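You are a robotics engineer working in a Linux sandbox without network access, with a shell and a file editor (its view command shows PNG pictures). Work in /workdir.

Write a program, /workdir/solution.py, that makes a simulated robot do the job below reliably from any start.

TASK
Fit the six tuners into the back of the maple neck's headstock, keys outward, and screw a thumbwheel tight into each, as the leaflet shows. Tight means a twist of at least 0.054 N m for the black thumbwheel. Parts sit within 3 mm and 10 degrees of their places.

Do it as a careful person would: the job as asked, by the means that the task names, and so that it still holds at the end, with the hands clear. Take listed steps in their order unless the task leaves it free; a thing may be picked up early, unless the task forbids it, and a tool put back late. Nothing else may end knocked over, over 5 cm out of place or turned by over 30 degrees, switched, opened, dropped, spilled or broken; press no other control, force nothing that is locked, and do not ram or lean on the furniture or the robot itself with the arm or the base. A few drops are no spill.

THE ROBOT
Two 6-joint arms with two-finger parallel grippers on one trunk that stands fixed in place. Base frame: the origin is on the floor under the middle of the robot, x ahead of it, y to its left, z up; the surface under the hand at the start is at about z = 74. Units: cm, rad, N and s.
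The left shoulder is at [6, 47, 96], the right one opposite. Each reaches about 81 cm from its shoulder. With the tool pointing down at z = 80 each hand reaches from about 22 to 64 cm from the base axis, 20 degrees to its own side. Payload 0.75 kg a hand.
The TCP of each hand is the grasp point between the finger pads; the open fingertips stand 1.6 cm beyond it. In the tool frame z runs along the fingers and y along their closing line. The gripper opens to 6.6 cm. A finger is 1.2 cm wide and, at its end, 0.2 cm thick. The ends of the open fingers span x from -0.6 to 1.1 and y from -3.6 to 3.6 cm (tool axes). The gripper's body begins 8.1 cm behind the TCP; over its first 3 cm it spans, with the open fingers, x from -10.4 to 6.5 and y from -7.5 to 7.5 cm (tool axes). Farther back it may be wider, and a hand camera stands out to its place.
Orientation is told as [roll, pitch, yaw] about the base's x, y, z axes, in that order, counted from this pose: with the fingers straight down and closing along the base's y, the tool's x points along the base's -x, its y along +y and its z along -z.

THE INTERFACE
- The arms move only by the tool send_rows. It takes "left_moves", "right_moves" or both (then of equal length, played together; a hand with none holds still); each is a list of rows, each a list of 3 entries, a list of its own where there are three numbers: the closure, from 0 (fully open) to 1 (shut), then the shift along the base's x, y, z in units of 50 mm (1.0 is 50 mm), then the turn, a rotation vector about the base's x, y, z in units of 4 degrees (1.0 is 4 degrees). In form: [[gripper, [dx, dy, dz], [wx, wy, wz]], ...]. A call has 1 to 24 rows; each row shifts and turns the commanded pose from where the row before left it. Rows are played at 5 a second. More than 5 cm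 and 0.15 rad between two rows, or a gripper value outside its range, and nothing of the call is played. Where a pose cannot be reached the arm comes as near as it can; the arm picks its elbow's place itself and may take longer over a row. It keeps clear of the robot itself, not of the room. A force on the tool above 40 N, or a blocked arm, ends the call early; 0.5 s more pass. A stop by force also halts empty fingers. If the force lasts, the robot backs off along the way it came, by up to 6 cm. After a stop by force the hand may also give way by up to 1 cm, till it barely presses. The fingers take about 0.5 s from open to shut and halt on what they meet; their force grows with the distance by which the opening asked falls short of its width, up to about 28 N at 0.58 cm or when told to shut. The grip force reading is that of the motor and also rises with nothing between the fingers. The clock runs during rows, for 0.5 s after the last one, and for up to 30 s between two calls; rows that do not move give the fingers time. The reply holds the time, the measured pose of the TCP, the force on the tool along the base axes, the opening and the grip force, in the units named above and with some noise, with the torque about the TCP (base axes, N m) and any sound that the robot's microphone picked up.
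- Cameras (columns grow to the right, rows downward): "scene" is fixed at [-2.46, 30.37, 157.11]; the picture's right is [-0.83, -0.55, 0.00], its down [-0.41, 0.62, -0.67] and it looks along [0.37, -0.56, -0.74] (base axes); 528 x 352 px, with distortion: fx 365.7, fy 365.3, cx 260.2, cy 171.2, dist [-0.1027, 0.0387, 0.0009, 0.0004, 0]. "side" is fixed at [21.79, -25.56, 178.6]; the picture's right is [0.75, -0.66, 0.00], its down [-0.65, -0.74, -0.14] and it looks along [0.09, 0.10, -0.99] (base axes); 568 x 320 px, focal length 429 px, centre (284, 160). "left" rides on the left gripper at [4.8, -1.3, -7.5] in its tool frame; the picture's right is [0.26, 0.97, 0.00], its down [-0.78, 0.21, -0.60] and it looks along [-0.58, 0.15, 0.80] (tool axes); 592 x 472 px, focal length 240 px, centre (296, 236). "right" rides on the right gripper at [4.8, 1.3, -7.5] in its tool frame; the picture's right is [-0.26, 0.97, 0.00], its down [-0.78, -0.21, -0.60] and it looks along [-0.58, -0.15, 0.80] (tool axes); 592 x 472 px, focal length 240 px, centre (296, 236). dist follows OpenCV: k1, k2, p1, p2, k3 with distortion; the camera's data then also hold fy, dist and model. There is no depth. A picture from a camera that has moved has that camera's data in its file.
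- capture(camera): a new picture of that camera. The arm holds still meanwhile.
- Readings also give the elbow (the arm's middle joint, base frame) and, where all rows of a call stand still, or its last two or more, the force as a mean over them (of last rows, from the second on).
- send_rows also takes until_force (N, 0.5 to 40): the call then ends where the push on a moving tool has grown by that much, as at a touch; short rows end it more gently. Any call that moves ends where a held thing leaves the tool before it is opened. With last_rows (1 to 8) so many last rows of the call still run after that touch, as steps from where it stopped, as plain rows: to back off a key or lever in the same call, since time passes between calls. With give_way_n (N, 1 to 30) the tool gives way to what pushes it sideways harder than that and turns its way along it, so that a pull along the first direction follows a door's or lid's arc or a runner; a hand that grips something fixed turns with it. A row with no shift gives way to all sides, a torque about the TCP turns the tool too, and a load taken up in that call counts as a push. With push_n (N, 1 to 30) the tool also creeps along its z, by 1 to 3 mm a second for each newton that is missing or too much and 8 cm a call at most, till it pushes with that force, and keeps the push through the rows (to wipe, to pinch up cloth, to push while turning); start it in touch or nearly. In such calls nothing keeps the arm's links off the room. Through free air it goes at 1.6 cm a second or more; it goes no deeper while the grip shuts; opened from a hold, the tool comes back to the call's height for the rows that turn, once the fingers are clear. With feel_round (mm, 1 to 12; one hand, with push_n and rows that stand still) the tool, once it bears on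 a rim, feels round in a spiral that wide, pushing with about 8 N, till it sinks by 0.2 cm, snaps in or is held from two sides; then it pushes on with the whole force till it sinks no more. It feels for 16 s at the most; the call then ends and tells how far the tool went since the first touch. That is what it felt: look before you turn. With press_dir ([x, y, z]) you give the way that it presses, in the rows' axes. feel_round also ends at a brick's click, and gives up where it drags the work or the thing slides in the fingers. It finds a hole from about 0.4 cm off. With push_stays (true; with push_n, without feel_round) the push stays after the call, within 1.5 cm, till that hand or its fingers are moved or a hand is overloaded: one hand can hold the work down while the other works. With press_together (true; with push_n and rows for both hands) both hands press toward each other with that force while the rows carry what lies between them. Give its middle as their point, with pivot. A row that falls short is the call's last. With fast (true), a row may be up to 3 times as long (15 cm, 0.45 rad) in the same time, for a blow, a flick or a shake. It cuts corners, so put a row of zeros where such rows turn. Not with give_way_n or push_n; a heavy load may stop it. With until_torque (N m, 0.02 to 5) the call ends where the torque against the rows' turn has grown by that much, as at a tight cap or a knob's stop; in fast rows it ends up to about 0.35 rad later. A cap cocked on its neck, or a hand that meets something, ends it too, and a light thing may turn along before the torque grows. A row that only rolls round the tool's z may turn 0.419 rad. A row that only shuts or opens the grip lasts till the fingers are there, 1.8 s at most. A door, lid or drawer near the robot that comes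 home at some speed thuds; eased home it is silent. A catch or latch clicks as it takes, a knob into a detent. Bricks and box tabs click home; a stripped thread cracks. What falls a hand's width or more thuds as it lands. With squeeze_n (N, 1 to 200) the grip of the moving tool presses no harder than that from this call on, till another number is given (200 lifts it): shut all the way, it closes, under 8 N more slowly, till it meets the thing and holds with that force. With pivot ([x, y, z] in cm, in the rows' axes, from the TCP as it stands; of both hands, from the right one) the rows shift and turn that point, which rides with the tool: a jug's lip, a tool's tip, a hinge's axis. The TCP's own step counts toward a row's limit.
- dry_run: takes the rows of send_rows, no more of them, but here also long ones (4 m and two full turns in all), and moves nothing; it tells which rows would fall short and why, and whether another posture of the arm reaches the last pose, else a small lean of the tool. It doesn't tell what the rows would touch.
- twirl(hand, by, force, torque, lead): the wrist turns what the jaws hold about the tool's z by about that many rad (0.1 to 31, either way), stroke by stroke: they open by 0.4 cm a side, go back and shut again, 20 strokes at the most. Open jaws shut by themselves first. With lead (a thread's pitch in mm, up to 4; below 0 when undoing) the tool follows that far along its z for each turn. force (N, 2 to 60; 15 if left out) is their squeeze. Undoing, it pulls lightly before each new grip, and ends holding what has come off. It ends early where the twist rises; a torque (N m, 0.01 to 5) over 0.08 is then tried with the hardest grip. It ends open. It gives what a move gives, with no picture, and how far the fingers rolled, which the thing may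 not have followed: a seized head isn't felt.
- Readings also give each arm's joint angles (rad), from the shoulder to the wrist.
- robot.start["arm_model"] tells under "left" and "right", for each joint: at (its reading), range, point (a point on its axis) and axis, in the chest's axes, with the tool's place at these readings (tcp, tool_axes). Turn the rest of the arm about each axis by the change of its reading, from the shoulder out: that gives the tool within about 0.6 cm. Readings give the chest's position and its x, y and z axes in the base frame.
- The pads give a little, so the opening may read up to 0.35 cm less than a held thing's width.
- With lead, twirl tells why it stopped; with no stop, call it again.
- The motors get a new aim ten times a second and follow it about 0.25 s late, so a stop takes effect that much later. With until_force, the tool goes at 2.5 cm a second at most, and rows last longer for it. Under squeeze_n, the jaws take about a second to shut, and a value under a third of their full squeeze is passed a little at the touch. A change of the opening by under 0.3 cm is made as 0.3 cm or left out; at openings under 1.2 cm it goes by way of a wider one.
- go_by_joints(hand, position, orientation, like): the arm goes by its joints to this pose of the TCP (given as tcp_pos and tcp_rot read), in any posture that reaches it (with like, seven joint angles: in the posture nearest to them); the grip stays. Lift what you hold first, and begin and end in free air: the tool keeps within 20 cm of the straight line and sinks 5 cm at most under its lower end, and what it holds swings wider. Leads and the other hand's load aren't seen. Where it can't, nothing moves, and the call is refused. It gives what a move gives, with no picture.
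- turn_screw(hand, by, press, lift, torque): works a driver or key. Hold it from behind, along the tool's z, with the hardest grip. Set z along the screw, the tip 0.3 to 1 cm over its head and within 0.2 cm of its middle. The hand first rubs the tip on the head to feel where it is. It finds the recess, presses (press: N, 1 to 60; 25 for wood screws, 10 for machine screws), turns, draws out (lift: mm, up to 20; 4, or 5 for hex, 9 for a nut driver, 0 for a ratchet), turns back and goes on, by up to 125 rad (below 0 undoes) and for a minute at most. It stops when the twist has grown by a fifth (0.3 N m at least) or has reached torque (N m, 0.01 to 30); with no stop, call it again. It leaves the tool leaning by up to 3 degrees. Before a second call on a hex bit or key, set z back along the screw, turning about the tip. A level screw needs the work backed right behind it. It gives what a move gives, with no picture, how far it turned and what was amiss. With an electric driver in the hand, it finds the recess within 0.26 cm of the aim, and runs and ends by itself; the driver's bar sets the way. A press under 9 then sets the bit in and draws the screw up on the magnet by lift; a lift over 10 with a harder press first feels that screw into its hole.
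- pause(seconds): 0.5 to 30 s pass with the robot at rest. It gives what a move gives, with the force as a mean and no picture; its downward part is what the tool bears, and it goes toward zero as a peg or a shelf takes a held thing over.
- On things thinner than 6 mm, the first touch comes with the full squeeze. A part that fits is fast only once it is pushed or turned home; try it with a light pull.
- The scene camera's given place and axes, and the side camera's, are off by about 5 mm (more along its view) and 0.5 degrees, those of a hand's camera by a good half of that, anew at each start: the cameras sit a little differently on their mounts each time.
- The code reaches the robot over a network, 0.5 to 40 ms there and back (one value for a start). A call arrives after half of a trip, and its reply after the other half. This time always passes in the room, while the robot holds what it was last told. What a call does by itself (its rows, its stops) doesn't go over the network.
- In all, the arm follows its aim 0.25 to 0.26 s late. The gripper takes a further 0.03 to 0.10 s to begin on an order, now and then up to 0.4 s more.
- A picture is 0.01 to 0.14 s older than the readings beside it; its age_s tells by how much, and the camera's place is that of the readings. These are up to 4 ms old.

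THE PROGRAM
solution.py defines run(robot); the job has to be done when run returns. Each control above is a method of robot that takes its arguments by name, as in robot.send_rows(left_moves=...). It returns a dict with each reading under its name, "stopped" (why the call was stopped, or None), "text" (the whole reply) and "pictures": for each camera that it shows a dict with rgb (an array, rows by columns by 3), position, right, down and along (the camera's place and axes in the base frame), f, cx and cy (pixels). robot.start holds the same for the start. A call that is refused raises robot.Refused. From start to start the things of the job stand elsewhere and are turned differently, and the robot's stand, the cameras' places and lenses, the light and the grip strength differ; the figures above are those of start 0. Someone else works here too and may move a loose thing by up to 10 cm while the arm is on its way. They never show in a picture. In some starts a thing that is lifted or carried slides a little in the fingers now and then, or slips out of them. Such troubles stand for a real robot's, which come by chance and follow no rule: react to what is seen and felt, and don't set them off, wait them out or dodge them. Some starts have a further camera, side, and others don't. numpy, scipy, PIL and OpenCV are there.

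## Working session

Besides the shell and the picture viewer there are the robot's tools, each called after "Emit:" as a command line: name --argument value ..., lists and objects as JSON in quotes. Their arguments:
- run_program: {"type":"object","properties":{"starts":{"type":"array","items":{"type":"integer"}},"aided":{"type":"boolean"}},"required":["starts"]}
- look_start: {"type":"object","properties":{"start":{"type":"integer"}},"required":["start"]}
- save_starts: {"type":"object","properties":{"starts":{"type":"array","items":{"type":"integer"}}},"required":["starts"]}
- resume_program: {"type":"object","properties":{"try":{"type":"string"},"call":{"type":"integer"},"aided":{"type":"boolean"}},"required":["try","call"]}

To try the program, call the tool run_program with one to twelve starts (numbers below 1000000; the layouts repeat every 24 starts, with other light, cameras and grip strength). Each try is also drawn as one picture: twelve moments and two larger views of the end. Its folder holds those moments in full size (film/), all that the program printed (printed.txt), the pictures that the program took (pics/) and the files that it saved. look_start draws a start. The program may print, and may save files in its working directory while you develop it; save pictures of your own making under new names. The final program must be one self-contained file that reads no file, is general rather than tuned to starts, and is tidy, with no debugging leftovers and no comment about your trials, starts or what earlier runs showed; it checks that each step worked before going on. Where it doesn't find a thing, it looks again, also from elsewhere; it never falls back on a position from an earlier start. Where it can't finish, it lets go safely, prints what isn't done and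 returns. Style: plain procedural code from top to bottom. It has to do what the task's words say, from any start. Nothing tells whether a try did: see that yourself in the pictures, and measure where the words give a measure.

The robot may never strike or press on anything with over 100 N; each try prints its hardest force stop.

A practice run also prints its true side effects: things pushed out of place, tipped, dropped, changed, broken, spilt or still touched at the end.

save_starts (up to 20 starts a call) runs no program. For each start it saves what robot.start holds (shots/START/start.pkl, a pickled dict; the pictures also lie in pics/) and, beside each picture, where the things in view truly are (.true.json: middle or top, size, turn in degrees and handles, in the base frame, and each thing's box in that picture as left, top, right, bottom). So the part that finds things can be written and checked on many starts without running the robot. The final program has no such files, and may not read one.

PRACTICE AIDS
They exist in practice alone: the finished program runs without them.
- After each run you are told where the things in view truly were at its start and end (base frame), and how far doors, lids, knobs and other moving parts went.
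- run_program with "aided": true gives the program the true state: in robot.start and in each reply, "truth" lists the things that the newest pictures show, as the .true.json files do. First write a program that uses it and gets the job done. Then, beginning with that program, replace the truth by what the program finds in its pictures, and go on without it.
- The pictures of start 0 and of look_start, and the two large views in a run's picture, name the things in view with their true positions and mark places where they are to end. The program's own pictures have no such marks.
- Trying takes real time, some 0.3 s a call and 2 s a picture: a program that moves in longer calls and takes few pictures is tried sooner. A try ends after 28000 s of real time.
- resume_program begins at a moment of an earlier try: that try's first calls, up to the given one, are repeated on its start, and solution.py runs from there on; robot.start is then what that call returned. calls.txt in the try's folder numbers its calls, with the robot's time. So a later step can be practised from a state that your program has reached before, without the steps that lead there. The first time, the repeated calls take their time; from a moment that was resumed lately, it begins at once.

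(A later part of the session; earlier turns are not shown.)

```bash
cd /workdir && ls && cat lib0.py && cat lib1.py
```

```text
e1.py
e2.py
e3.py
e4.py
e5.py
lib0.py
lib1.py
list.py
mod0.py
mont.py
pics
runs
sheet.py
shots
solution.py
start0
t1.py
t2.py
t3.py
t4.py
t5.py
t6.py
t7.py
v
vis0.py
import numpy as np, cv2, pickle, json, time
from scipy.spatial.transform import Rotation as Rot
np.set_printoptions(precision=3,suppress=True,linewidth=200)
R0=np.diag([-1.,1.,-1.])
ACT=[0,1,3,4,5,6]
def rv(w): return cv2.Rodrigues(np.asarray(w,float))[0]
def lg(R): return Rot.from_matrix(R).as_rotvec()
def rpy2R(r): return Rot.from_euler('xyz',r).as_matrix()@R0
def pose(rd,h): return np.array(rd[h+'_tcp_pos'],float), rpy2R(rd[h+'_tcp_rot'])
def leanR(az,lean,flip=False):
    "tool z leans by lean toward azimuth az; camera on the near/low side unless flip"
    R=rv([0,0,np.radians(az)])@rv([0,-np.radians(lean),0])@R0
    return R@rv([0,0,np.pi]) if flip else R
class Kin:
    def __init__(s,start,h):
        m=start['arm_model'][h]; c=np.array([0,0,96.])
        s.at=np.array(m['at'])[ACT]; s.pt=np.array(m['point'])[ACT]+c
        s.ax=np.array(m['axis'])[ACT]; s.ax/=np.linalg.norm(s.ax,axis=1)[:,None]
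        s.rng=np.array(m['range'])[ACT]; s.p0=np.array(m['tcp'])+c
        s.R0=Rot.from_matrix(np.array(m['tool_axes']).T).as_matrix()
    def fk(s,q,jac=False):
        R=np.eye(3);t=np.zeros(3);A=[];P=[]
        for i in range(6):
            A.append(R@s.ax[i]);P.append(R@s.pt[i]+t)
            Ri=rv(s.ax[i]*(q[i]-s.at[i])); t=t+R@(s.pt[i]-Ri@s.pt[i]); R=R@Ri
        p=R@s.p0+t
        if not jac: return p,R@s.R0
        A=np.array(A);P=np.array(P)
        return p,R@s.R0,np.vstack([np.cross(A,p-P).T,A.T])
    def ik(s,p,R,q):
        q=np.array(q,float)
        for _ in range(60):
            pp,RR,J=s.fk(q,True); e=np.r_[p-pp,20*lg(R@RR.T)]; J[3:]*=20
            if np.abs(e).max()<1e-4: return q
            d=np.linalg.solve(J.T@J+1e-2*np.eye(6),J.T@e); q+=d*min(1,.3/np.abs(d).max()); q[2]=max(q[2],.21)
        return None
LOG=[]
class Arm:
    def __init__(s,robot,h):
        s.r=robot;s.h=h;s.p,s.R=pose(robot.start,h);s.g=0.;s.rd=robot.start;s.k=Kin(robot.start,h)
    def q(s): return np.array(s.rd[s.h+'_joint angles'])[ACT]
    def pose(s): return pose(s.rd,s.h)
    def rows(s,p,R,g=None,step=4.,rstep=0.14,n=None):
        d=np.array(p)-s.p; w=lg(R@s.R.T)
        if n is None: n=max(1,int(np.ceil(max(np.linalg.norm(d)/step,np.linalg.norm(w)/rstep))))
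        g=s.g if g is None else g
        return [[g,list(d/n/5),list(w/n/np.radians(4))] for _ in range(n)]
    def go(s,p=None,R=None,g=None,hold=1,step=4.,rstep=.14,n=None,**kw):
        R=s.R if R is None else R
        p=s.p if p is None else p
        rows=s.rows(p,R,g,step,rstep,n); g=rows[0][0]
        rows+= [[g,[0,0,0],[0,0,0]]]*hold
        while rows:
            s.rd=s.r.send_rows(**{s.h+'_moves':rows[:24]},**kw); rows=rows[24:]
            if s.rd['stopped'] or 'short' in s.rd['text'] or 'reach' in s.rd['text']: print('!!',s.rd['stopped'],[l for l in s.rd['text'].split('\n') if not l.startswith(('left_','right_','chest','time'))])
        s.p=np.array(p,float);s.R=R;s.g=g
        LOG.append(dict(kind='go',h=s.h,p=s.p,R=s.R,g=g,rd={k:v for k,v in s.rd.items() if k!='pictures'}))
        return s.rd
    def settle(s,p,R,n=4,gain=.8):
        s.go(p,R)
        for i in range(n):
            pp,RR=s.pose(); e=p-pp; w=lg(R@RR.T)
            if np.linalg.norm(e)<.08 and np.linalg.norm(w)<.01: break
            s.go(s.p+gain*e,rv(gain*w)@s.R)
    def snap(s,tag='',cam=None):
        cam=cam or s.h
        c=s.r.capture(camera=cam); pic=c['pictures'][cam]
        LOG.append(dict(kind='pic',tag=tag,h=s.h,cam=cam,pic=pic,p=s.p,R=s.R,g=s.g,truth=c.get('truth'),rd={k:v for k,v in s.rd.items() if k!='pictures'}))
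        return pic
    def rep(a,tag=''):
        p,Rm=a.pose()
        print(tag,'cmd',a.p.round(2),'err',(p-a.p).round(2),'dang',np.degrees(lg(Rm@a.R.T)).round(1),'q',a.q(),'F',a.rd[a.h+'_contact_force'],'w',a.rd[a.h+'_gripper_width'])
def dump(): pickle.dump(LOG,open('log.pkl','wb'))
HALF=np.array([2.,21,7,3,5,8])*1e-3
class Arm:
    def __init__(s,robot,h):
        s.r=robot;s.h=h;s.p,s.R=pose(robot.start,h);s.g=0.;s.rd=robot.start;s.k=Kin(robot.start,h)
        s.dq=np.zeros(6);s.c=np.array([0,-14,-10,0,0,0])*1e-3;s.u=s.q()
    def q(s):
        q=np.array(s.rd[s.h+'_joint angles'])[ACT];r=s.k.ik(*pose(s.rd,s.h),q)
        return q if r is None else r
    def pose(s): return s.k.fk(s.q()+s.dq)
    def width(s): return s.rd[s.h+'_gripper_width']
    def send(s,U,G=None,**kw):
        rows=[]
        for i,u in enumerate(U):
            p,R=s.k.fk(u);d=p-s.p;w=lg(R@s.R.T)
            n=max(1,int(np.ceil(max(np.linalg.norm(d)/4.9,np.linalg.norm(w)/.145))))
            if G is not None: s.g=G[i] if np.ndim(G) else G
            rows+=[[float(s.g),list(d/n/5),list(w/n/np.radians(4))]]*n
            s.p,s.R,s.u=p,R,u
        while rows:
            s.rd=s.r.send_rows(**{s.h+'_moves':rows[:24]},**kw); rows=rows[24:]
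            x=[l for l in s.rd['text'].split('\n') if not l.startswith(('left','right','chest','time'))]
            if s.rd['stopped'] or x: print('!!',s.rd['stopped'],x)
        LOG.append(dict(kind='go',h=s.h,p=s.p,R=s.R,g=s.g,rd={k:v for k,v in s.rd.items() if k!='pictures'}))
    def follow(s,Q,g=None,learn=True,**kw):
        q0=s.q();U=[];last=q0;sg=np.zeros(6)
        for i,q in enumerate(Q):
            sg=np.clip((q-last)/.0015,-1,1);last=q
            U.append(q+s.c+HALF*sg)
        U+=[U[-1]]*2+[Q[-1]+s.c]
        s.send(U,g,**kw)
        if learn: s.c+=.7*np.clip(Q[-1]-s.q(),-.015,.015)*np.abs(sg)
    def line(s,p,R,step,rstep,n=None):
        q=s.q()+s.dq;p0,R0_=s.k.fk(q);w=lg(R@R0_.T)
        n=n or max(1,int(np.ceil(max(np.linalg.norm(p-p0)/step,np.linalg.norm(w)/rstep))))
        Q=[]
        for t in np.arange(1,n+1)/n:
            q=s.k.ik(p0+t*(p-p0),rv(t*w)@R0_,q); assert q is not None,'unreachable'
            Q.append(q-s.dq)
        return Q
    def go(s,p,R,g=None,step=3.,rstep=.12,n=None,**kw):
        s.follow(s.line(np.array(p,float),R,step,rstep,n),g,**kw)
    def settle(s,p,R,tol=.06,n=5,tip=np.array([.3,0,1.2])):
        for i in range(n):
            pp,RR=s.pose()
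            if np.linalg.norm(pp+RR@tip-p-R@tip)<tol and np.linalg.norm(lg(R@RR.T))<.012: break
            s.go(p,R)
        return i
    def grip(s,w,n=2,**kw): s.send([s.u]*n,1-w/6.6,**kw)
    def snap(s,tag='',cam=None):
        cam=cam or s.h
        c=s.r.capture(camera=cam); pic=c['pictures'][cam];s.truth=c.get('truth')
        LOG.append(dict(kind='pic',tag=tag,h=s.h,cam=cam,pic=pic,p=s.p,R=s.R,g=s.g,truth=c.get('truth'),dq=s.dq.copy(),rd={k:v for k,v in s.rd.items() if k!='pictures'}))
        return pic
    def rep(a,tag='',p=None,R=None):
        pp,RR=a.pose()
        print(tag,pp.round(2),'' if p is None else ((pp-p).round(2),np.degrees(lg(RR@R.T)).round(1)),'F',a.rd[a.h+'_contact_force'],'M',a.rd[a.h+'_moment'],'w',a.width(),a.rd[a.h+'_grip_force'],'t',a.rd['time'])
```

```bash
cd /workdir && cat vis0.py && cat mod0.py && cat t5.py && cat t6.py && cat e5.py
```

```text
from lib0 import *
from scipy.optimize import least_squares
from scipy import ndimage as ndi
def campose(pic):
    R=np.array([pic['right'],pic['down'],pic['along']]).T
    return np.array(pic['position'],float),Rot.from_matrix(R).as_matrix()
def proj(pic,c,R,X):
    Y=(np.asarray(X)-c)@R
    return Y[...,:2]/Y[...,2:]*pic['f']+[pic['cx']-.5,pic['cy']-.5]
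def ray(pic,uv):
    uv=np.asarray(uv,float); d=(uv-[pic['cx']-.5,pic['cy']-.5])/pic['f']
    return np.concatenate([d,np.ones(d.shape[:-1]+(1,))],-1)
def onplane(pic,c,R,uv,z):
    d=ray(pic,uv)@R.T
    return c+d*((z-c[2])/d[...,2:])
def holes(pic):
    im=pic['rgb'].astype(np.float32); r=cv2.GaussianBlur(im[...,0],(0,0),.6)
    bg=cv2.morphologyEx(r,cv2.MORPH_CLOSE,cv2.getStructuringElement(cv2.MORPH_ELLIPSE,(55,55)))
    out=[]
    mser=[]
    for th in (.45,.6,.72):
      n,lab,st,cen=cv2.connectedComponentsWithStats((r<th*bg).astype(np.uint8))
      for i in range(1,n):
        x,y,w,h,a=st[i]
        if a<4 or a>2500 or x<3 or y<3 or x+w>r.shape[1]-3 or y+h>r.shape[0]-3: continue
        if any(np.linalg.norm(cen[i]-o['c'])<3+.3*np.sqrt(a) for o in out): continue
        yy,xx=np.nonzero(lab[y:y+h,x:x+w]==i); C=np.cov(np.c_[xx,yy].T)+np.eye(2)/12
        ev,V=np.linalg.eigh(C); ax=2*np.sqrt(ev)
        if a<.85*np.pi*ax[0]*ax[1] or ax[0]<.25*ax[1]: continue
        t=np.linspace(0,2*np.pi,24,endpoint=False); u=np.c_[np.cos(t),np.sin(t)]
        p=cen[i]+(u*ax)@V.T; nn=(u/ax)@V.T; nn/=np.linalg.norm(nn,axis=1)[:,None]
        s=np.arange(-2.5,3.6,.25); P=p[:,None]+s[None,:,None]*nn[:,None]
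        col=np.stack([ndi.map_coordinates(im[...,k],[P[:,-1,1],P[:,-1,0]],order=1) for k in range(3)],1)
        if np.mean((col[:,0]>1.15*col[:,1])&(col[:,0]>1.5*col[:,2]))<.9: continue
        v=ndi.map_coordinates(r,[P[...,1],P[...,0]],order=1)
        lo=v.min(1);hi=v[:,-3:].mean(1);pts=[]
        for k in range(24):
            m=(lo[k]+hi[k])/2; j=np.nonzero(v[k]<m)[0]
            if len(j)==0 or j[-1]>=len(s)-1: continue
            j=j[-1]; pts.append(p[k]+nn[k]*(s[j]+.25*(m-v[k,j])/(v[k,j+1]-v[k,j])))
        if len(pts)>20: out.append(dict(c=cen[i],pts=np.array(pts)))
    return out
def circ(X):
    A=np.c_[2*X[:,:2],np.ones(len(X))]; s=np.linalg.lstsq(A,(X[:,:2]**2).sum(1),rcond=None)[0]
    return s[:2],np.sqrt(s[2]+s[0]**2+s[1]**2)
def pics(run,tag=''): return [e for e in pickle.load(open(run+'/log.pkl','rb')) if e['kind']=='pic' and e['tag'].startswith(tag)]
HEAD=np.array([[s*(2.7+.8*j),k*4.+1.05*j,(.493,.17)[j]] for s in(-1,1) for k in(-1,0,1) for j in(0,1)])
def head_pose(pic,O,c=None,R=None,tol=.7):
    "camera pose from the headstock holes; O = (x,y,z,yaw) of the pattern"
    if c is None: c,R=campose(pic)
    Z=rv([0,0,O[3]]);c=(c-O[:3])@Z;R=Z.T@R
    H=holes(pic);C=[circ(onplane(pic,c,R,h['pts'],0.)) for h in H]
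    best=[]
    for (c0,r0) in C:
        if not .35<r0<.65: continue
        for M in HEAD[::2]:
            sh=M[:2]-c0
            if np.linalg.norm(sh)>2: continue
            o=[]
            for h,(cc,r) in zip(H,C):
                d=np.linalg.norm(HEAD[:,:2]-cc-sh,axis=1);j=d.argmin()
                if d[j]<tol and abs(r/HEAD[j,2]-1)<.35:o.append((j,h['pts']))
            if len(o)>len(best): best=o
    if len(best)<4: return None
    def res(d):
        out=[]
        for j,pts in best:
            X=onplane(pic,c+d[:3],rv(d[3:])@R,pts,0.);cc,r=circ(X)
            out+=list(np.r_[cc-HEAD[j,:2],.3*(r-HEAD[j,2])]*240/np.linalg.norm(X.mean(0)-c))
        return np.array(out)
    s=least_squares(res,np.zeros(6),loss='soft_l1',f_scale=.2)
    return O[:3]+Z@(c+s.x[:3]),Z@rv(s.x[3:])@R,len(best),np.std(s.fun)
from vis0 import *
CM={'right':np.array([4.82,1.28,-7.48]),'left':np.array([4.82,-1.28,-7.48])}
RM={'right':Rot.from_matrix([[-0.256,-0.776,-0.577],[0.967,-0.205,-0.153],[0.001,-0.597,0.803]]).as_matrix(),
    'left':Rot.from_matrix([[0.256,-0.776,-0.577],[0.967,0.205,0.153],[0.0,-0.597,0.803]]).as_matrix()}
CAL8=dict(dq=np.array([0.008,-0.003,-0.004,-0.005,-0.002,-0.014]),rot=np.array([.002,.002,-.005]),off=np.array([-.008,-.168,.281]))
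def truecam(k,pic,rd,h,cal):
    c,R=campose(pic);T=R@RM[h].T;q=k.ik(c-T@CM[h],T,np.array(rd[h+'_joint angles'])[ACT])
    p,T=k.fk(q+cal['dq']);return p+T@(CM[h]+cal['off']),T@rv(cal['rot'])@RM[h]
def ring(r,z,n=20,c=(0,0)):
    t=np.arange(n)*2*np.pi/n;return np.c_[c[0]+r*np.cos(t),c[1]+r*np.sin(t),np.full(n,z)]
def ycyl(x,z,r,y0,y1): 
    a=ring(r,0,12);return np.vstack([np.c_[x+a[:,0],np.full(12,y),z+a[:,1]] for y in(y0,y1)])
def rbox(lo,hi,r):
    lo=np.array(lo)+r;hi=np.array(hi)-r
    d=np.array([[a,b,c] for a in(-1,0,1) for b in(-1,0,1) for c in(-1,0,1) if a or b or c],float);d/=np.linalg.norm(d,axis=1)[:,None]
    return np.array([np.where(s,hi,lo)+r*u for s in np.ndindex(2,2,2) for u in d if np.all(u*(2*np.array(s)-1)>=0)])
def tuner(m=None):
    m=dict(dict(r=1.,h=1.,top=1.4,rt=.4,bx0=-1.3,bx1=-.55,by0=-.55,by1=1.55,bz0=0,bz1=.9,kx=-.9,kz=.5,kw=.9,ky0=2.3,ky1=3.8,kt=.35,kr=.28,rb=.45,lb=.9,rp=.28,px=-1.05,py=.8,lp=.4),**(m or{}))
    g=type('o',(),m)
    return dict(drum=np.vstack([ring(g.r,0),ring(g.r,g.h),ring(g.rt,g.top)]),box=rbox([g.bx0,g.by0,g.bz0],[g.bx1,g.by1,g.bz1],.1),
      collar=ycyl(g.kx,g.kz,.33,g.by1,g.by1+.3),shaft=ycyl(g.kx,g.kz,.17,g.by1,g.ky0),key=rbox([g.kx-g.kw,g.ky0,g.kz-g.kt],[g.kx+g.kw,g.ky1,g.kz+g.kt],g.kr),
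      bush=np.vstack([ring(g.rb,0),ring(g.rb,-g.lb)]),post=np.vstack([ring(g.rp,0),ring(g.rp,-2.6)]),pin=np.vstack([ring(.12,z,8,(g.px,g.py)) for z in(0,-g.lp)]),hole=ring(.3,g.top))
def overlay(pic,c,R,items,half=45,sc=5,centre=None,gam=.7):
    cen=proj(pic,c,R,centre).round().astype(int)
    im=cv2.getRectSubPix(np.ascontiguousarray(pic['rgb'][:,:,::-1]),(2*half+1,2*half+1),(float(cen[0]),float(cen[1])))
    im=cv2.resize((255*(im/255.)**gam).astype(np.uint8),None,fx=sc,fy=sc,interpolation=cv2.INTER_CUBIC)
    for X in items:
        P=(proj(pic,c,R,X)-cen+half+.5)*sc-.5
        cv2.polylines(im,[np.int32(cv2.convexHull(np.float32(P))*8)],True,(0,0,255),1,cv2.LINE_AA,3)
    return im
def grid(ims,cols,f='v/a.png'):
    h=max(i.shape[0] for i in ims);w=max(i.shape[1] for i in ims)
    M=np.zeros(((len(ims)+cols-1)//cols*h,cols*w,3),np.uint8)
    for k,i in enumerate(ims): M[k//cols*h:k//cols*h+i.shape[0],k%cols*w:k%cols*w+i.shape[1]]=i
    cv2.imwrite(f,M)
from vis0 import *
def edges_fit(im,P,N,reach):
    "step from dark (inside) to other (outside) along N"
    s=np.arange(-reach-1.5,reach+1.51,.25); Q=P[:,None]+s[None,:,None]*N[:,None]
    v=ndi.map_coordinates(im,[Q[...,1],Q[...,0]],order=1,mode='nearest')
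    g=ndi.gaussian_filter1d(v,2,axis=1,order=1); gl=g/(ndi.gaussian_filter1d(v,6,axis=1)+10)
    j=gl[:,6:-6].argmax(1)+6; i=np.arange(len(P))
    for _ in range(3): j=np.clip(j+np.sign(g[i,j+1]-g[i,j-1]).astype(int)*(np.maximum(g[i,j+1],g[i,j-1])>g[i,j]),1,len(s)-2)
    a,b,c=g[i,j-1],g[i,j],g[i,j+1]
    return s[j]+.25*np.clip(.5*(a-c)/np.minimum(a-2*b+c,-1e-6),-1,1),gl[i,j]
def fedges(m,w):
    xa,za,xb,zb,t,bx,by,ox,oy,w0=m; P=[];D=[]
    for sg in(-1,1):
        A=np.array([xa,(w+w0)/2,za]);B=np.array([xb,(w+w0)/2,zb]);Ao=A+[0,t,0]
        for a,b,n in((B,A,8),(B+np.array([bx,by,-1])*3.5,B,16),(Ao,Ao+np.array([ox,oy,-1])*2.5,16)):
            u=np.linspace(.12,.88,n)[:,None]; P.append((a+(b-a)*u)*[1,sg,1]); D.append(np.tile((b-a)*[1,sg,1]*sg,(n,1)))
    return np.vstack(P),np.vstack(D)
def toolcam(pic,rd,h):
    c,R=campose(pic);p,T=pose(rd,h);return (c-p)@T,T.T@R
if __name__=='__main__':
    data=[]
    for e in pics('runs/004_start8','fing')[:3]: data.append((0,e['pic'],e['rd']['right_gripper_width'],toolcam(e['pic'],e['rd'],'right')))
    for s in range(24):
        st=pickle.load(open(f'shots/{s}/start.pkl','rb'))
        for h in('right','left'):
            data.append((0 if (s,h)==(8,'right') else len(data),st['pictures'][h],st[h+'_gripper_width'],toolcam(st['pictures'][h],st,h)))
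    print(np.mean([d[3][0] for d in data[3::2]],0),np.mean([d[3][1] for d in data[3::2]],0),np.std([d[3][0] for d in data[3::2]],0))
    print(np.mean([d[3][0] for d in data[4::2]],0),np.mean([d[3][1] for d in data[4::2]],0))
    m=np.array([.6,1.6,-.6,1.6,.12,-.25,.08,.4,.4,0]);off=np.zeros((len(data),3))
    gray=[cv2.GaussianBlur(d[1]['rgb'].astype(np.float32).mean(2),(0,0),.5) for d in data]
    for reach in(14,8,4,2,2):
        obs=[]
        for (i,pic,w,(c,R)),im in zip(data,gray):
            X,D=fedges(m,w);P=proj(pic,c+off[i],R,X);T=proj(pic,c+off[i],R,X+.01*D)-P;T/=np.linalg.norm(T,axis=1)[:,None]
            N=np.c_[T[:,1],-T[:,0]];s,g=edges_fit(im,P,N,reach);obs.append((P+s[:,None]*N,N,g>.012))
        def res(x):
            o=x[10:].reshape(-1,3);out=[]
            for (i,pic,w,(c,R)),(Q,N,ok) in zip(data,obs):
                out.append((((proj(pic,c+o[i],R,fedges(x[:10],w)[0])-Q)*N).sum(1))[ok])
            return np.concatenate(out+[x[10:]*1.0])
        s=least_squares(res,np.r_[m,off.ravel()],loss='soft_l1',f_scale=.4,max_nfev=12);m=s.x[:10];off=s.x[10:].reshape(-1,3)
        print(m,np.median(abs(s.fun)),off[0],off[3:].std(0),off[3::2].mean(0),off[4::2].mean(0))
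    ims=[]
    for k in(0,2,3,4,7,10):
        i,pic,w,(c,R)=data[k];im=cv2.resize(pic['rgb'][130:300,150:450,::-1],None,fx=2,fy=2)
        for p in proj(pic,c+off[i],R,fedges(m,w)[0]): cv2.circle(im,tuple(np.int32((p-[150,130]+.5)*2)),1,(0,0,255),-1)
        ims.append(im)
    cv2.imwrite('v/a.png',np.vstack([np.hstack(ims[:3]),np.hstack(ims[3:])]))
from vis0 import *
st=pickle.load(open('shots/8/start.pkl','rb'));k=Kin(st,'right')
O=np.array([49.3,-10.1,78.9,0])
cm=np.array([4.82,1.28,-7.48]);Rm=Rot.from_matrix([[-0.256,-0.776,-0.577],[0.967,-0.205,-0.153],[0.001,-0.597,0.803]]).as_matrix()
D=[]
for e in pics('runs/004_start8','head'):
    c,R=campose(e['pic']);T=R@Rm.T;q=k.ik(c-T@cm,T,np.array(e['rd']['right_joint angles'])[ACT])
    r=head_pose(e['pic'],O);print(r[2:]);D.append((q,r[0],r[1]))
off=np.array([.04,-.191,.275])
def res(x):
    o=[]
    for q,c,R in D:
        p,T=k.fk(q+x[:6]);Z=rv([0,0,x[12]])
        o.append(np.r_[(p+T@(cm+off+x[13:16])-(O[:3]+x[9:12]+Z@(c-O[:3])))/.05,lg(T@rv(x[6:9])@Rm@(Z@R).T)/.003])
    return np.r_[np.ravel(o),x[:6]/.05,x[6:9]/.005,x[9:12]/[.05,1,.05],x[12]/.003,x[13:16]/.03]
s=least_squares(res,np.zeros(16));print(s.x);print(s.fun[:66].reshape(-1,6)*[.5,.5,.5,.17,.17,.17])
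def run(robot):
    L=Arm(robot,'left');R=Arm(robot,'right')
    L.go([30,25,100],leanR(0,0))
    p0=np.array([55,-8,90.]);T=leanR(40,35)
    R.go(p0,T);R.go(p0,T)
    Z=[0,[0,0,0],[0,0,0]]
    def show(t,r): print(t,r['right_tcp_pos'],r['right_tcp_rot'],r['right_contact_force'],r['right_moment'])
    for i in range(12): show('zero',robot.send_rows(right_moves=[Z]*3))
    for i in range(25): show('x',robot.send_rows(right_moves=[[0,[.004,0,0],[0,0,0]]]+[Z]*2))
    for i in range(25): show('ry',robot.send_rows(right_moves=[[0,[0,0,0],[0,0,.03]]]+[Z]*2))
    for i in range(6):
        robot.send_rows(right_moves=[[0,[0,0,.8],[0,0,0]]]+[Z]*2)
        show('rep',robot.send_rows(right_moves=[[0,[0,0,-.8],[0,0,0]]]+[Z]*2))
    for i in range(6):
        robot.send_rows(right_moves=[[0,[0,0,.8],[0,0,0]]]+[Z]*2)
        show('rep slow',robot.send_rows(right_moves=[[0,[0,0,-.1],[0,0,0]]]*8+[Z]*2))
```

View /workdir/start0/pics/000_scene.png

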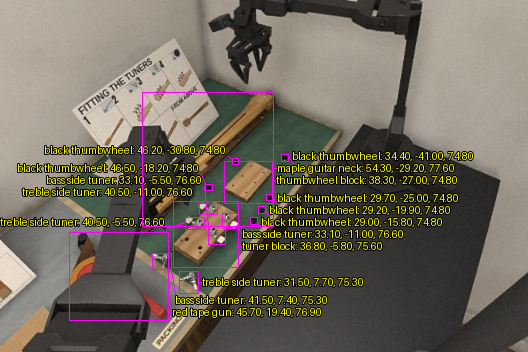

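```bash
cd /workdir && cat t7.py; cat e4.py; cat list.py; cat sheet.py; cat mont.py; ls start0 start0/pics pics; python list.py | head -80
```

```text
from mod0 import *
st=pickle.load(open('shots/8/start.pkl','rb'));k=Kin(st,'right')
E=pics('runs/004_start8')
cams={i:truecam(k,E[i]['pic'],E[i]['rd'],'right',CAL8) for i in range(11,31)}
# hand-picked picture points in the enlarged sheets: post tip, pin tip, key end
def px(i,x,y): j=i-20; return (np.array([x-494*(j%4),y-468*(j//4)])+.5)/2.6-.5+[210,80]
def tri(obs):
    def res(X): return np.ravel([proj(E[i]['pic'],*cams[i],X)-px(i,x,y) for i,x,y in obs])
    s=least_squares(res,[36,-21,75.]);return s.x,np.std(s.fun)
print('tip',tri([(20,139,317),(21,587,244),(22,1114,157),(23,1694,114),(24,159,731),(26,1239,853),(27,1820,800),(28,368,1170),(30,1128,1259)]))
print('pin',tri([(20,233,248),(21,706,252),(22,1186,242),(23,1668,222),(24,222,824),(25,778,861),(30,1232,1177)]))
print('key',tri([(20,269,138),(21,812,202),(22,1296,278),(23,1727,321),(24,325,858),(25,815,745),(26,1207,622),(27,1631,654),(28,127,1194),(29,614,1065),(30,1277,1072)]))
print('hole',tri([(26,1381,707),(27,1821,584),(28,190,1020),(29,801,996)]))
for i in(11,12,15,16):
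    c,R=cams[i];print([ (a.round(2),round(b,2)) for a,b in [circ(onplane(E[i]['pic'],c,R,h['pts'],77.2)) for h in holes(E[i]['pic'])]])
def run(robot):
    L=Arm(robot,'left');R=Arm(robot,'right')
    L.go([30,25,100],leanR(0,0))
    rng=np.random.default_rng(0)
    for p0,T in [([55,-8,90],leanR(40,35)),([36,-20,86],leanR(0,0)),([52,-8,88],leanR(0,45))]:
        R.go(p0,T);R.rep('big',np.array(p0),T)
        for k in range(6):
            p=p0+rng.normal(size=3)*[1,.3][k%2]
            o=[]
            for i in range(4):
                R.go(p,T);pp,RR=R.pose();o.append('%s %.1f'%((pp-p).round(2),np.degrees(np.linalg.norm(lg(RR@T.T)))))
            print(' | '.join(o),(R.c*1e3).round())
import json,pickle,glob
for s in range(24):
    d=pickle.load(open(f'shots/{s}/start.pkl','rb'))
    th={}
    for f in glob.glob(f'shots/{s}/pics/*.true.json'):
        for t in json.load(open(f))['things']:
            th[(t['name'],tuple(t['centre']))]=t
    print('==',s,list(d['pictures']),d['left_tcp_pos'],d['right_tcp_pos'],d['chest position'], d['arm_model']['left']['point'][1], d['arm_model']['right']['point'][1], d['pictures']['scene']['position'],d['pictures']['left']['f'],d['pictures']['left']['rgb'].shape)
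    for k in sorted(th):
        t=th[k]
        if 'thumbwheel'==t['name'][-10:] :
            continue
        print('   ',t['name'],t['centre'],t['size'],t['yaw'],t['tilt'],t['foot_top_z'])
    print('    W',[(t['name'][:5],t['centre'],t['tilt']) for k,t in sorted(th.items()) if 'thumbwheel'==t['name'][-10:]])
import sys,pickle,cv2,numpy as np
# sheet.py run tagprefix cols scale crop [idx]
run,tag,cols,sc=sys.argv[1],sys.argv[2],int(sys.argv[3]),float(sys.argv[4])
crop=[int(x) for x in sys.argv[5].split(',')] if len(sys.argv)>5 and sys.argv[5]!='-' else None
L=[e for e in pickle.load(open(run+'/log.pkl','rb')) if e['kind']=='pic']
sel=[(i,e) for i,e in enumerate(L) if e['tag'].startswith(tuple(tag.split(',')))]
if len(sys.argv)>6: sel=[(i,e) for i,e in sel if i in eval(sys.argv[6])]
ims=[]
for i,e in sel:
    im=e['pic']['rgb'][:,:,::-1].copy()
    if crop: im=im[crop[1]:crop[3],crop[0]:crop[2]]
    im=cv2.resize(im,None,fx=sc,fy=sc,interpolation=cv2.INTER_CUBIC if sc>1 else cv2.INTER_AREA)
    cv2.putText(im,f"{i} {e['tag']}",(3,14),0,0.5,(0,255,255),1); ims.append(im)
h=max(i.shape[0] for i in ims);w=max(i.shape[1] for i in ims)
M=np.zeros(((len(ims)+cols-1)//cols*h,cols*w,3),np.uint8)
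for k,i in enumerate(ims): M[k//cols*h:k//cols*h+i.shape[0],k%cols*w:k%cols*w+i.shape[1]]=i
cv2.imwrite('v/a.png',M)
import sys,cv2,numpy as np
# mont.py out cols scale files...
out,cols,sc=sys.argv[1],int(sys.argv[2]),float(sys.argv[3])
ims=[]
for f in sys.argv[4:]:
    crop=None
    if ':' in f:
        f,c=f.split(':'); crop=[int(x) for x in c.split(',')]
    im=cv2.imread(f)
    if crop: im=im[crop[1]:crop[3],crop[0]:crop[2]]
    im=cv2.resize(im,None,fx=sc,fy=sc,interpolation=cv2.INTER_CUBIC if sc>1 else cv2.INTER_AREA)
    cv2.putText(im,'/'.join(f.split('/')[-3:]).replace('pics/','').replace('.png',''),(3,12),0,0.4,(0,255,255),1)
    ims.append(im)
h=max(i.shape[0] for i in ims);w=max(i.shape[1] for i in ims)
rows=(len(ims)+cols-1)//cols
M=np.zeros((rows*h,cols*w,3),np.uint8)
for k,i in enumerate(ims):
    M[k//cols*h:k//cols*h+i.shape[0],k%cols*w:k%cols*w+i.shape[1]]=i
cv2.imwrite(out,M)
pics:

start0:
pics

start0/pics:
000_left.json
000_left.png
000_right.json
000_right.png
000_scene.json
000_scene.png
000_side.json
000_side.png
== 0 ['scene', 'right', 'left', 'side'] [35.11, 4.59, 97.86] [44.51, -38.0, 104.02] [-0.0, 0.01, 95.99] [6.0, 47.0, 0.0] [6.0, -47.0, 0.0] [ -2.46  30.37 157.11] 240.2 (472, 592, 3)
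    bass side tuner [33.1, -11.0, 76.6] [2.8, 4.8, 4.0] -90.0 0 [74.6, 78.6]
    bass side tuner [33.1, -5.5, 76.6] [2.8, 4.8, 4.0] -90.0 0 [74.6, 78.6]
    bass side tuner [41.5, 7.4, 75.3] [2.8, 4.8, 4.0] -157.0 90 [73.5, 77.0]
    maple guitar neck [54.3, -29.2, 77.6] [64.5, 8.4, 2.7] -90.0 0 [76.3, 78.9]
    red tape gun [45.7, 19.4, 76.9] [30.7, 12.5, 5.8] 2.0 0 [74.0, 79.8]
    thumbwheel block [38.3, -27.0, 74.8] [13.2, 8.0, 1.6] -90.0 0 [74.0, 75.6]
    treble side tuner [31.5, 7.7, 75.3] [2.8, 4.8, 4.0] -34.0 90 [73.5, 77.0]
    treble side tuner [40.5, -11.0, 76.6] [2.8, 4.8, 4.0] -90.0 0 [74.6, 78.6]
    treble side tuner [40.5, -5.5, 76.6] [2.8, 4.8, 4.0] -90.0 0 [74.6, 78.6]
    tuner block [36.8, -5.8, 75.6] [16.5, 8.0, 3.2] -90.0 0 [74.0, 77.2]
    W [('black', [29.0, -15.8, 74.8], 0), ('black', [29.2, -19.9, 74.8], 0), ('black', [29.7, -25.0, 74.8], 0), ('black', [34.4, -41.0, 74.8], 0), ('black', [46.2, -30.8, 74.8], 0), ('black', [46.5, -18.2, 74.8], 0)]
== 1 ['scene', 'right', 'left', 'side'] [35.36, 1.96, 97.81] [34.26, -35.11, 109.17] [-0.01, 0.01, 96.0] [6.0, 47.0, 0.0] [6.0, -47.0, 0.0] [ 68.62  42.49 138.01] 240.2 (472, 592, 3)
    bass side tuner [34.2, 3.1, 76.6] [2.8, 4.8, 4.0] -83.0 0 [74.6, 78.6]
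    bass side tuner [34.9, -2.4, 76.6] [2.8, 4.8, 4.0] -83.0 0 [74.6, 78.6]
    bass side tuner [35.5, -7.8, 76.6] [2.8, 4.8, 4.0] -83.0 0 [74.6, 78.6]
    maple guitar neck [54.3, -29.2, 77.6] [64.5, 8.4, 2.7] -90.0 0 [76.3, 78.9]
    red tape gun [45.7, 19.4, 76.9] [30.7, 12.5, 5.8] 2.0 0 [74.0, 79.8]
    thumbwheel block [38.3, -27.0, 74.8] [13.2, 8.0, 1.6] -90.0 0 [74.0, 75.6]
    treble side tuner [41.5, 3.9, 76.6] [2.8, 4.8, 4.0] -83.0 0 [74.6, 78.6]
    treble side tuner [42.2, -1.5, 76.6] [2.8, 4.8, 4.0] -83.0 0 [74.6, 78.6]
    treble side tuner [42.8, -7.0, 76.6] [2.8, 4.8, 4.0] -83.0 0 [74.6, 78.6]
    tuner block [38.5, -2.1, 75.6] [16.5, 8.0, 3.2] -83.0 0 [74.0, 77.2]
    W [('black', [28.1, -25.0, 74.8], 0), ('black', [39.2, -39.5, 74.8], 0), ('black', [39.5, -44.3, 74.8], 0), ('black', [40.6, -18.7, 74.8], 0), ('black', [46.0, -22.6, 74.8], 0), ('black', [46.9, -34.7, 74.8], 0)]
== 2 ['scene', 'right', 'left', 'side'] [34.26, 8.87, 103.75] [34.54, -23.61, 105.46] [-0.01, -0.0, 96.01] [6.0, 47.0, 0.0] [6.0, -47.0, 0.0] [ 43.79  48.09 144.16] 240.2 (472, 592, 3)
    bass side tuner [46.7, 4.5, 76.6] [2.8, 4.8, 4.0] -80.0 0 [74.6, 78.6]
    bass side tuner [47.1, -15.2, 75.3] [2.8, 4.8, 4.0] 164.0 90 [73.5, 77.0]
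    bass side tuner [47.7, -0.9, 76.6] [2.8, 4.8, 4.0] -80.0 0 [74.6, 78.6]
    maple guitar neck [64.3, -29.2, 77.6] [64.5, 8.4, 2.7] -90.0 0 [76.3, 78.9]
    red tape gun [55.6, 19.4, 76.9] [30.7, 12.5, 5.8] 2.0 0 [74.0, 79.8]
    thumbwheel block [48.3, -27.0, 74.8] [13.2, 8.0, 1.6] -90.0 0 [74.0, 75.6]
    treble side tuner [37.0, -1.8, 75.3] [2.8, 4.8, 4.0] 97.0 90 [73.5, 77.0]
    treble side tuner [54.9, 0.3, 76.6] [2.8, 4.8, 4.0] -80.0 0 [74.6, 78.6]
    treble side tuner [55.9, -5.1, 76.6] [2.8, 4.8, 4.0] -80.0 0 [74.6, 78.6]
    tuner block [51.3, -0.5, 75.6] [16.5, 8.0, 3.2] -80.0 0 [74.0, 77.2]
    W [('black', [39.4, -37.4, 74.8], 0), ('black', [41.7, -11.6, 74.8], 0), ('black', [54.4, -40.1, 74.8], 0), ('black', [54.5, -20.4, 74.8], 0), ('black', [55.8, -28.2, 74.8], 0), ('black', [57.2, -13.0, 74.8], 0)]
== 3 ['scene', 'right', 'left', 'side'] [35.39, 1.29, 100.72] [32.16, -26.73, 109.34] [0.01, -0.0, 95.99] [6.0, 47.0, 0.0] [6.0, -47.0, 0.0] [ 72.65  38.82 138.94] 240.2 (472, 592, 3)
    bass side tuner [30.9, -7.5, 76.6] [2.8, 4.8, 4.0] -95.0 0 [74.6, 78.6]
    bass side tuner [31.4, -2.0, 76.6] [2.8, 4.8, 4.0] -95.0 0 [74.6, 78.6]
    bass side tuner [31.9, 3.5, 76.6] [2.8, 4.8, 4.0] -95.0 0 [74.6, 78.6]
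    maple guitar neck [54.3, -29.2, 77.6] [64.5, 8.4, 2.7] -90.0 0 [76.3, 78.9]
    red tape gun [45.7, 19.4, 76.9] [30.7, 12.5, 5.8] 2.0 0 [74.0, 79.8]
    thumbwheel block [38.3, -27.0, 74.8] [13.2, 8.0, 1.6] -90.0 0 [74.0, 75.6]
    treble side tuner [38.2, -8.2, 76.6] [2.8, 4.8, 4.0] -95.0 0 [74.6, 78.6]
    treble side tuner [38.7, -2.7, 76.6] [2.8, 4.8, 4.0] -95.0 0 [74.6, 78.6]
    treble side tuner [39.3, 2.8, 76.6] [2.8, 4.8, 4.0] -95.0 0 [74.6, 78.6]
    tuner block [35.1, -2.5, 75.6] [16.5, 8.0, 3.2] -95.0 0 [74.0, 77.2]
    W [('black', [28.7, -28.7, 74.8], 0), ('black', [29.3, -21.4, 74.8], 0), ('black', [30.3, -16.9, 74.8], 0), ('black', [39.4, -37.8, 74.8], 0), ('black', [47.0, -15.1, 74.8], 0), ('black', [47.1, -28.5, 74.8], 0)]
== 4 ['scene', 'right', 'left', 'side'] [28.85, -2.39, 97.78] [32.76, -44.67, 101.46] [0.01, 0.02, 95.99] [6.0, 47.0, 0.0] [6.0, -47.0, 0.0] [ 25.69  52.08 133.81] 240.2 (472, 592, 3)
    bass side tuner [35.8, 3.5, 76.6] [2.8, 4.8, 4.0] -88.0 0 [74.6, 78.6]
    bass side tuner [36.0, -2.0, 76.6] [2.8, 4.8, 4.0] -88.0 0 [74.6, 78.6]
    bass side tuner [36.3, -7.5, 76.6] [2.8, 4.8, 4.0] -88.0 0 [74.6, 78.6]
    maple guitar neck [54.3, -29.2, 77.6] [64.5, 8.4, 2.7] -90.0 0 [76.3, 78.9]
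    red tape gun [45.7, 19.4, 76.9] [30.7, 12.5, 5.8] 2.0 0 [74.0, 79.8]
    thumbwheel block [38.3, -27.0, 74.8] [13.2, 8.0, 1.6] -90.0 0 [74.0, 75.6]
    treble side tuner [43.1, 3.8, 76.6] [2.8, 4.8, 4.0] -88.0 0 [74.6, 78.6]
    treble side tuner [43.4, -1.7, 76.6] [2.8, 4.8, 4.0] -88.0 0 [74.6, 78.6]
    treble side tuner [43.6, -7.2, 76.6] [2.8, 4.8, 4.0] -88.0 0 [74.6, 78.6]
    tuner block [39.7, -2.0, 75.6] [16.5, 8.0, 3.2] -88.0 0 [74.0, 77.2]
    W [('black', [29.0, -26.9, 74.8], 0), ('black', [30.6, -15.2, 74.8], 0), ('black', [32.7, -40.8, 74.8], 0), ('black', [34.0, -29.1, 75.6], 3), ('black', [46.0, -42.0, 74.8], 0), ('black', [47.1, -31.1, 74.8], 0)]
== 5 ['scene', 'right', 'left', 'side'] [35.35, 0.35, 97.68] [32.75, -41.78, 105.74] [0.01, 0.02, 95.99] [6.0, 47.0, 0.0] [6.0, -47.0, 0.0] [ -4.14  19.18 156.25] 240.2 (472, 592, 3)
    bass side tuner [35.7, -15.2, 76.6] [2.8, 4.8, 4.0] -91.0 0 [74.6, 78.6]
    bass side tuner [35.7, -9.7, 76.6] [2.8, 4.8, 4.0] -91.0 0 [74.6, 78.6]
    bass side tuner [35.8, -4.2, 76.6] [2.8, 4.8, 4.0] -91.0 0 [74.6, 78.6]
    maple guitar neck [54.3, -29.2, 77.6] [64.5, 8.4, 2.7] -90.0 0 [76.3, 78.9]
    red tape gun [45.7, 19.4, 76.9] [30.7, 12.5, 5.8] 2.0 0 [74.0, 79.8]
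    thumbwheel block [38.3, -27.0, 74.8] [13.2, 8.0, 1.6] -90.0 0 [74.0, 75.6]
    treble side tuner [43.0, -15.3, 76.6] [2.8, 4.8, 4.0] -91.0 0 [74.6, 78.6]
    treble side tuner [43.1, -9.8, 76.6] [2.8, 4.8, 4.0] -91.0 0 [74.6, 78.6]
    treble side tuner [43.7, 3.1, 75.3] [2.8, 4.8, 4.0] -55.0 90 [73.5, 77.0]
    tuner block [39.4, -10.0, 75.6] [16.5, 8.0, 3.2] -91.0 0 [74.0, 77.2]
    W [('black', [28.2, -20.1, 74.8], 0), ('black', [29.1, -31.4, 74.8], 0), ('black', [29.2, -27.1, 74.8], 0), ('black', [40.7, -40.3, 74.8], 0), ('black', [46.4, -34.8, 74.8], 0), ('black', [46.9, -45.7, 74.8], 0)]
== 6 ['scene', 'right', 'left', 'side'] [34.78, 6.55, 100.74] [36.5, -35.48, 104.68] [-0.0, -0.01, 96.0] [6.0, 47.0, 0.0] [6.0, -47.0, 0.0] [ 18.37 -20.54 177.45] 240.2 (472, 592, 3)
    bass side tuner [36.1, 3.0, 75.3] [2.8, 4.8, 4.0] -54.0 90 [73.5, 77.0]
    bass side tuner [37.7, -10.4, 76.6] [2.8, 4.8, 4.0] -81.0 0 [74.6, 78.6]
    bass side tuner [38.6, -15.9, 76.6] [2.8, 4.8, 4.0] -81.0 0 [74.6, 78.6]
    maple guitar neck [54.3, -29.2, 77.6] [64.5, 8.4, 2.7] -90.0 0 [76.3, 78.9]
    red tape gun [45.7, 19.4, 76.9] [30.7, 12.5, 5.8] 2.0 0 [74.0, 79.8]
    thumbwheel block [38.3, -27.0, 74.8] [13.2, 8.0, 1.6] -90.0 0 [74.0, 75.6]
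    treble side tuner [44.0, -3.8, 76.6] [2.8, 4.8, 4.0] -81.0 0 [74.6, 78.6]Traceback (most recent call last):
  File "/workdir/list.py", line 8, in <module>
    print('==',s,list(d['pictures']),d['left_tcp_pos'],d['right_tcp_pos'],d['chest position'], d['arm_model']['left']['point'][1], d['arm_model']['right']['point'][1], d['pictures']['scene']['position'],d['pictures']['left']['f'],d['pictures']['left']['rgb'].shape)
    ~~~~~^^^^^^^^^^^^^^^^^^^^^^^^^^^^^^^^^^^^^^^^^^^^^^^^^^^^^^^^^^^^^^^^^^^^^^^^^^^^^^^^^^^^^^^^^^^^^^^^^^^^^^^^^^^^^^^^^^^^^^^^^^^^^^^^^^^^^^^^^^^^^^^^^^^^^^^^^^^^^^^^^^^^^^^^^^^^^^^^^^^^^^^^^^^^^^^^^^^^^^^^^^^^^^^^^^^^^^^^^^^^^^^^^^^^^^^^^^^^^^^^^^^^^^^^^^^^^^^^
BrokenPipeError: [Errno 32] Broken pipe
```

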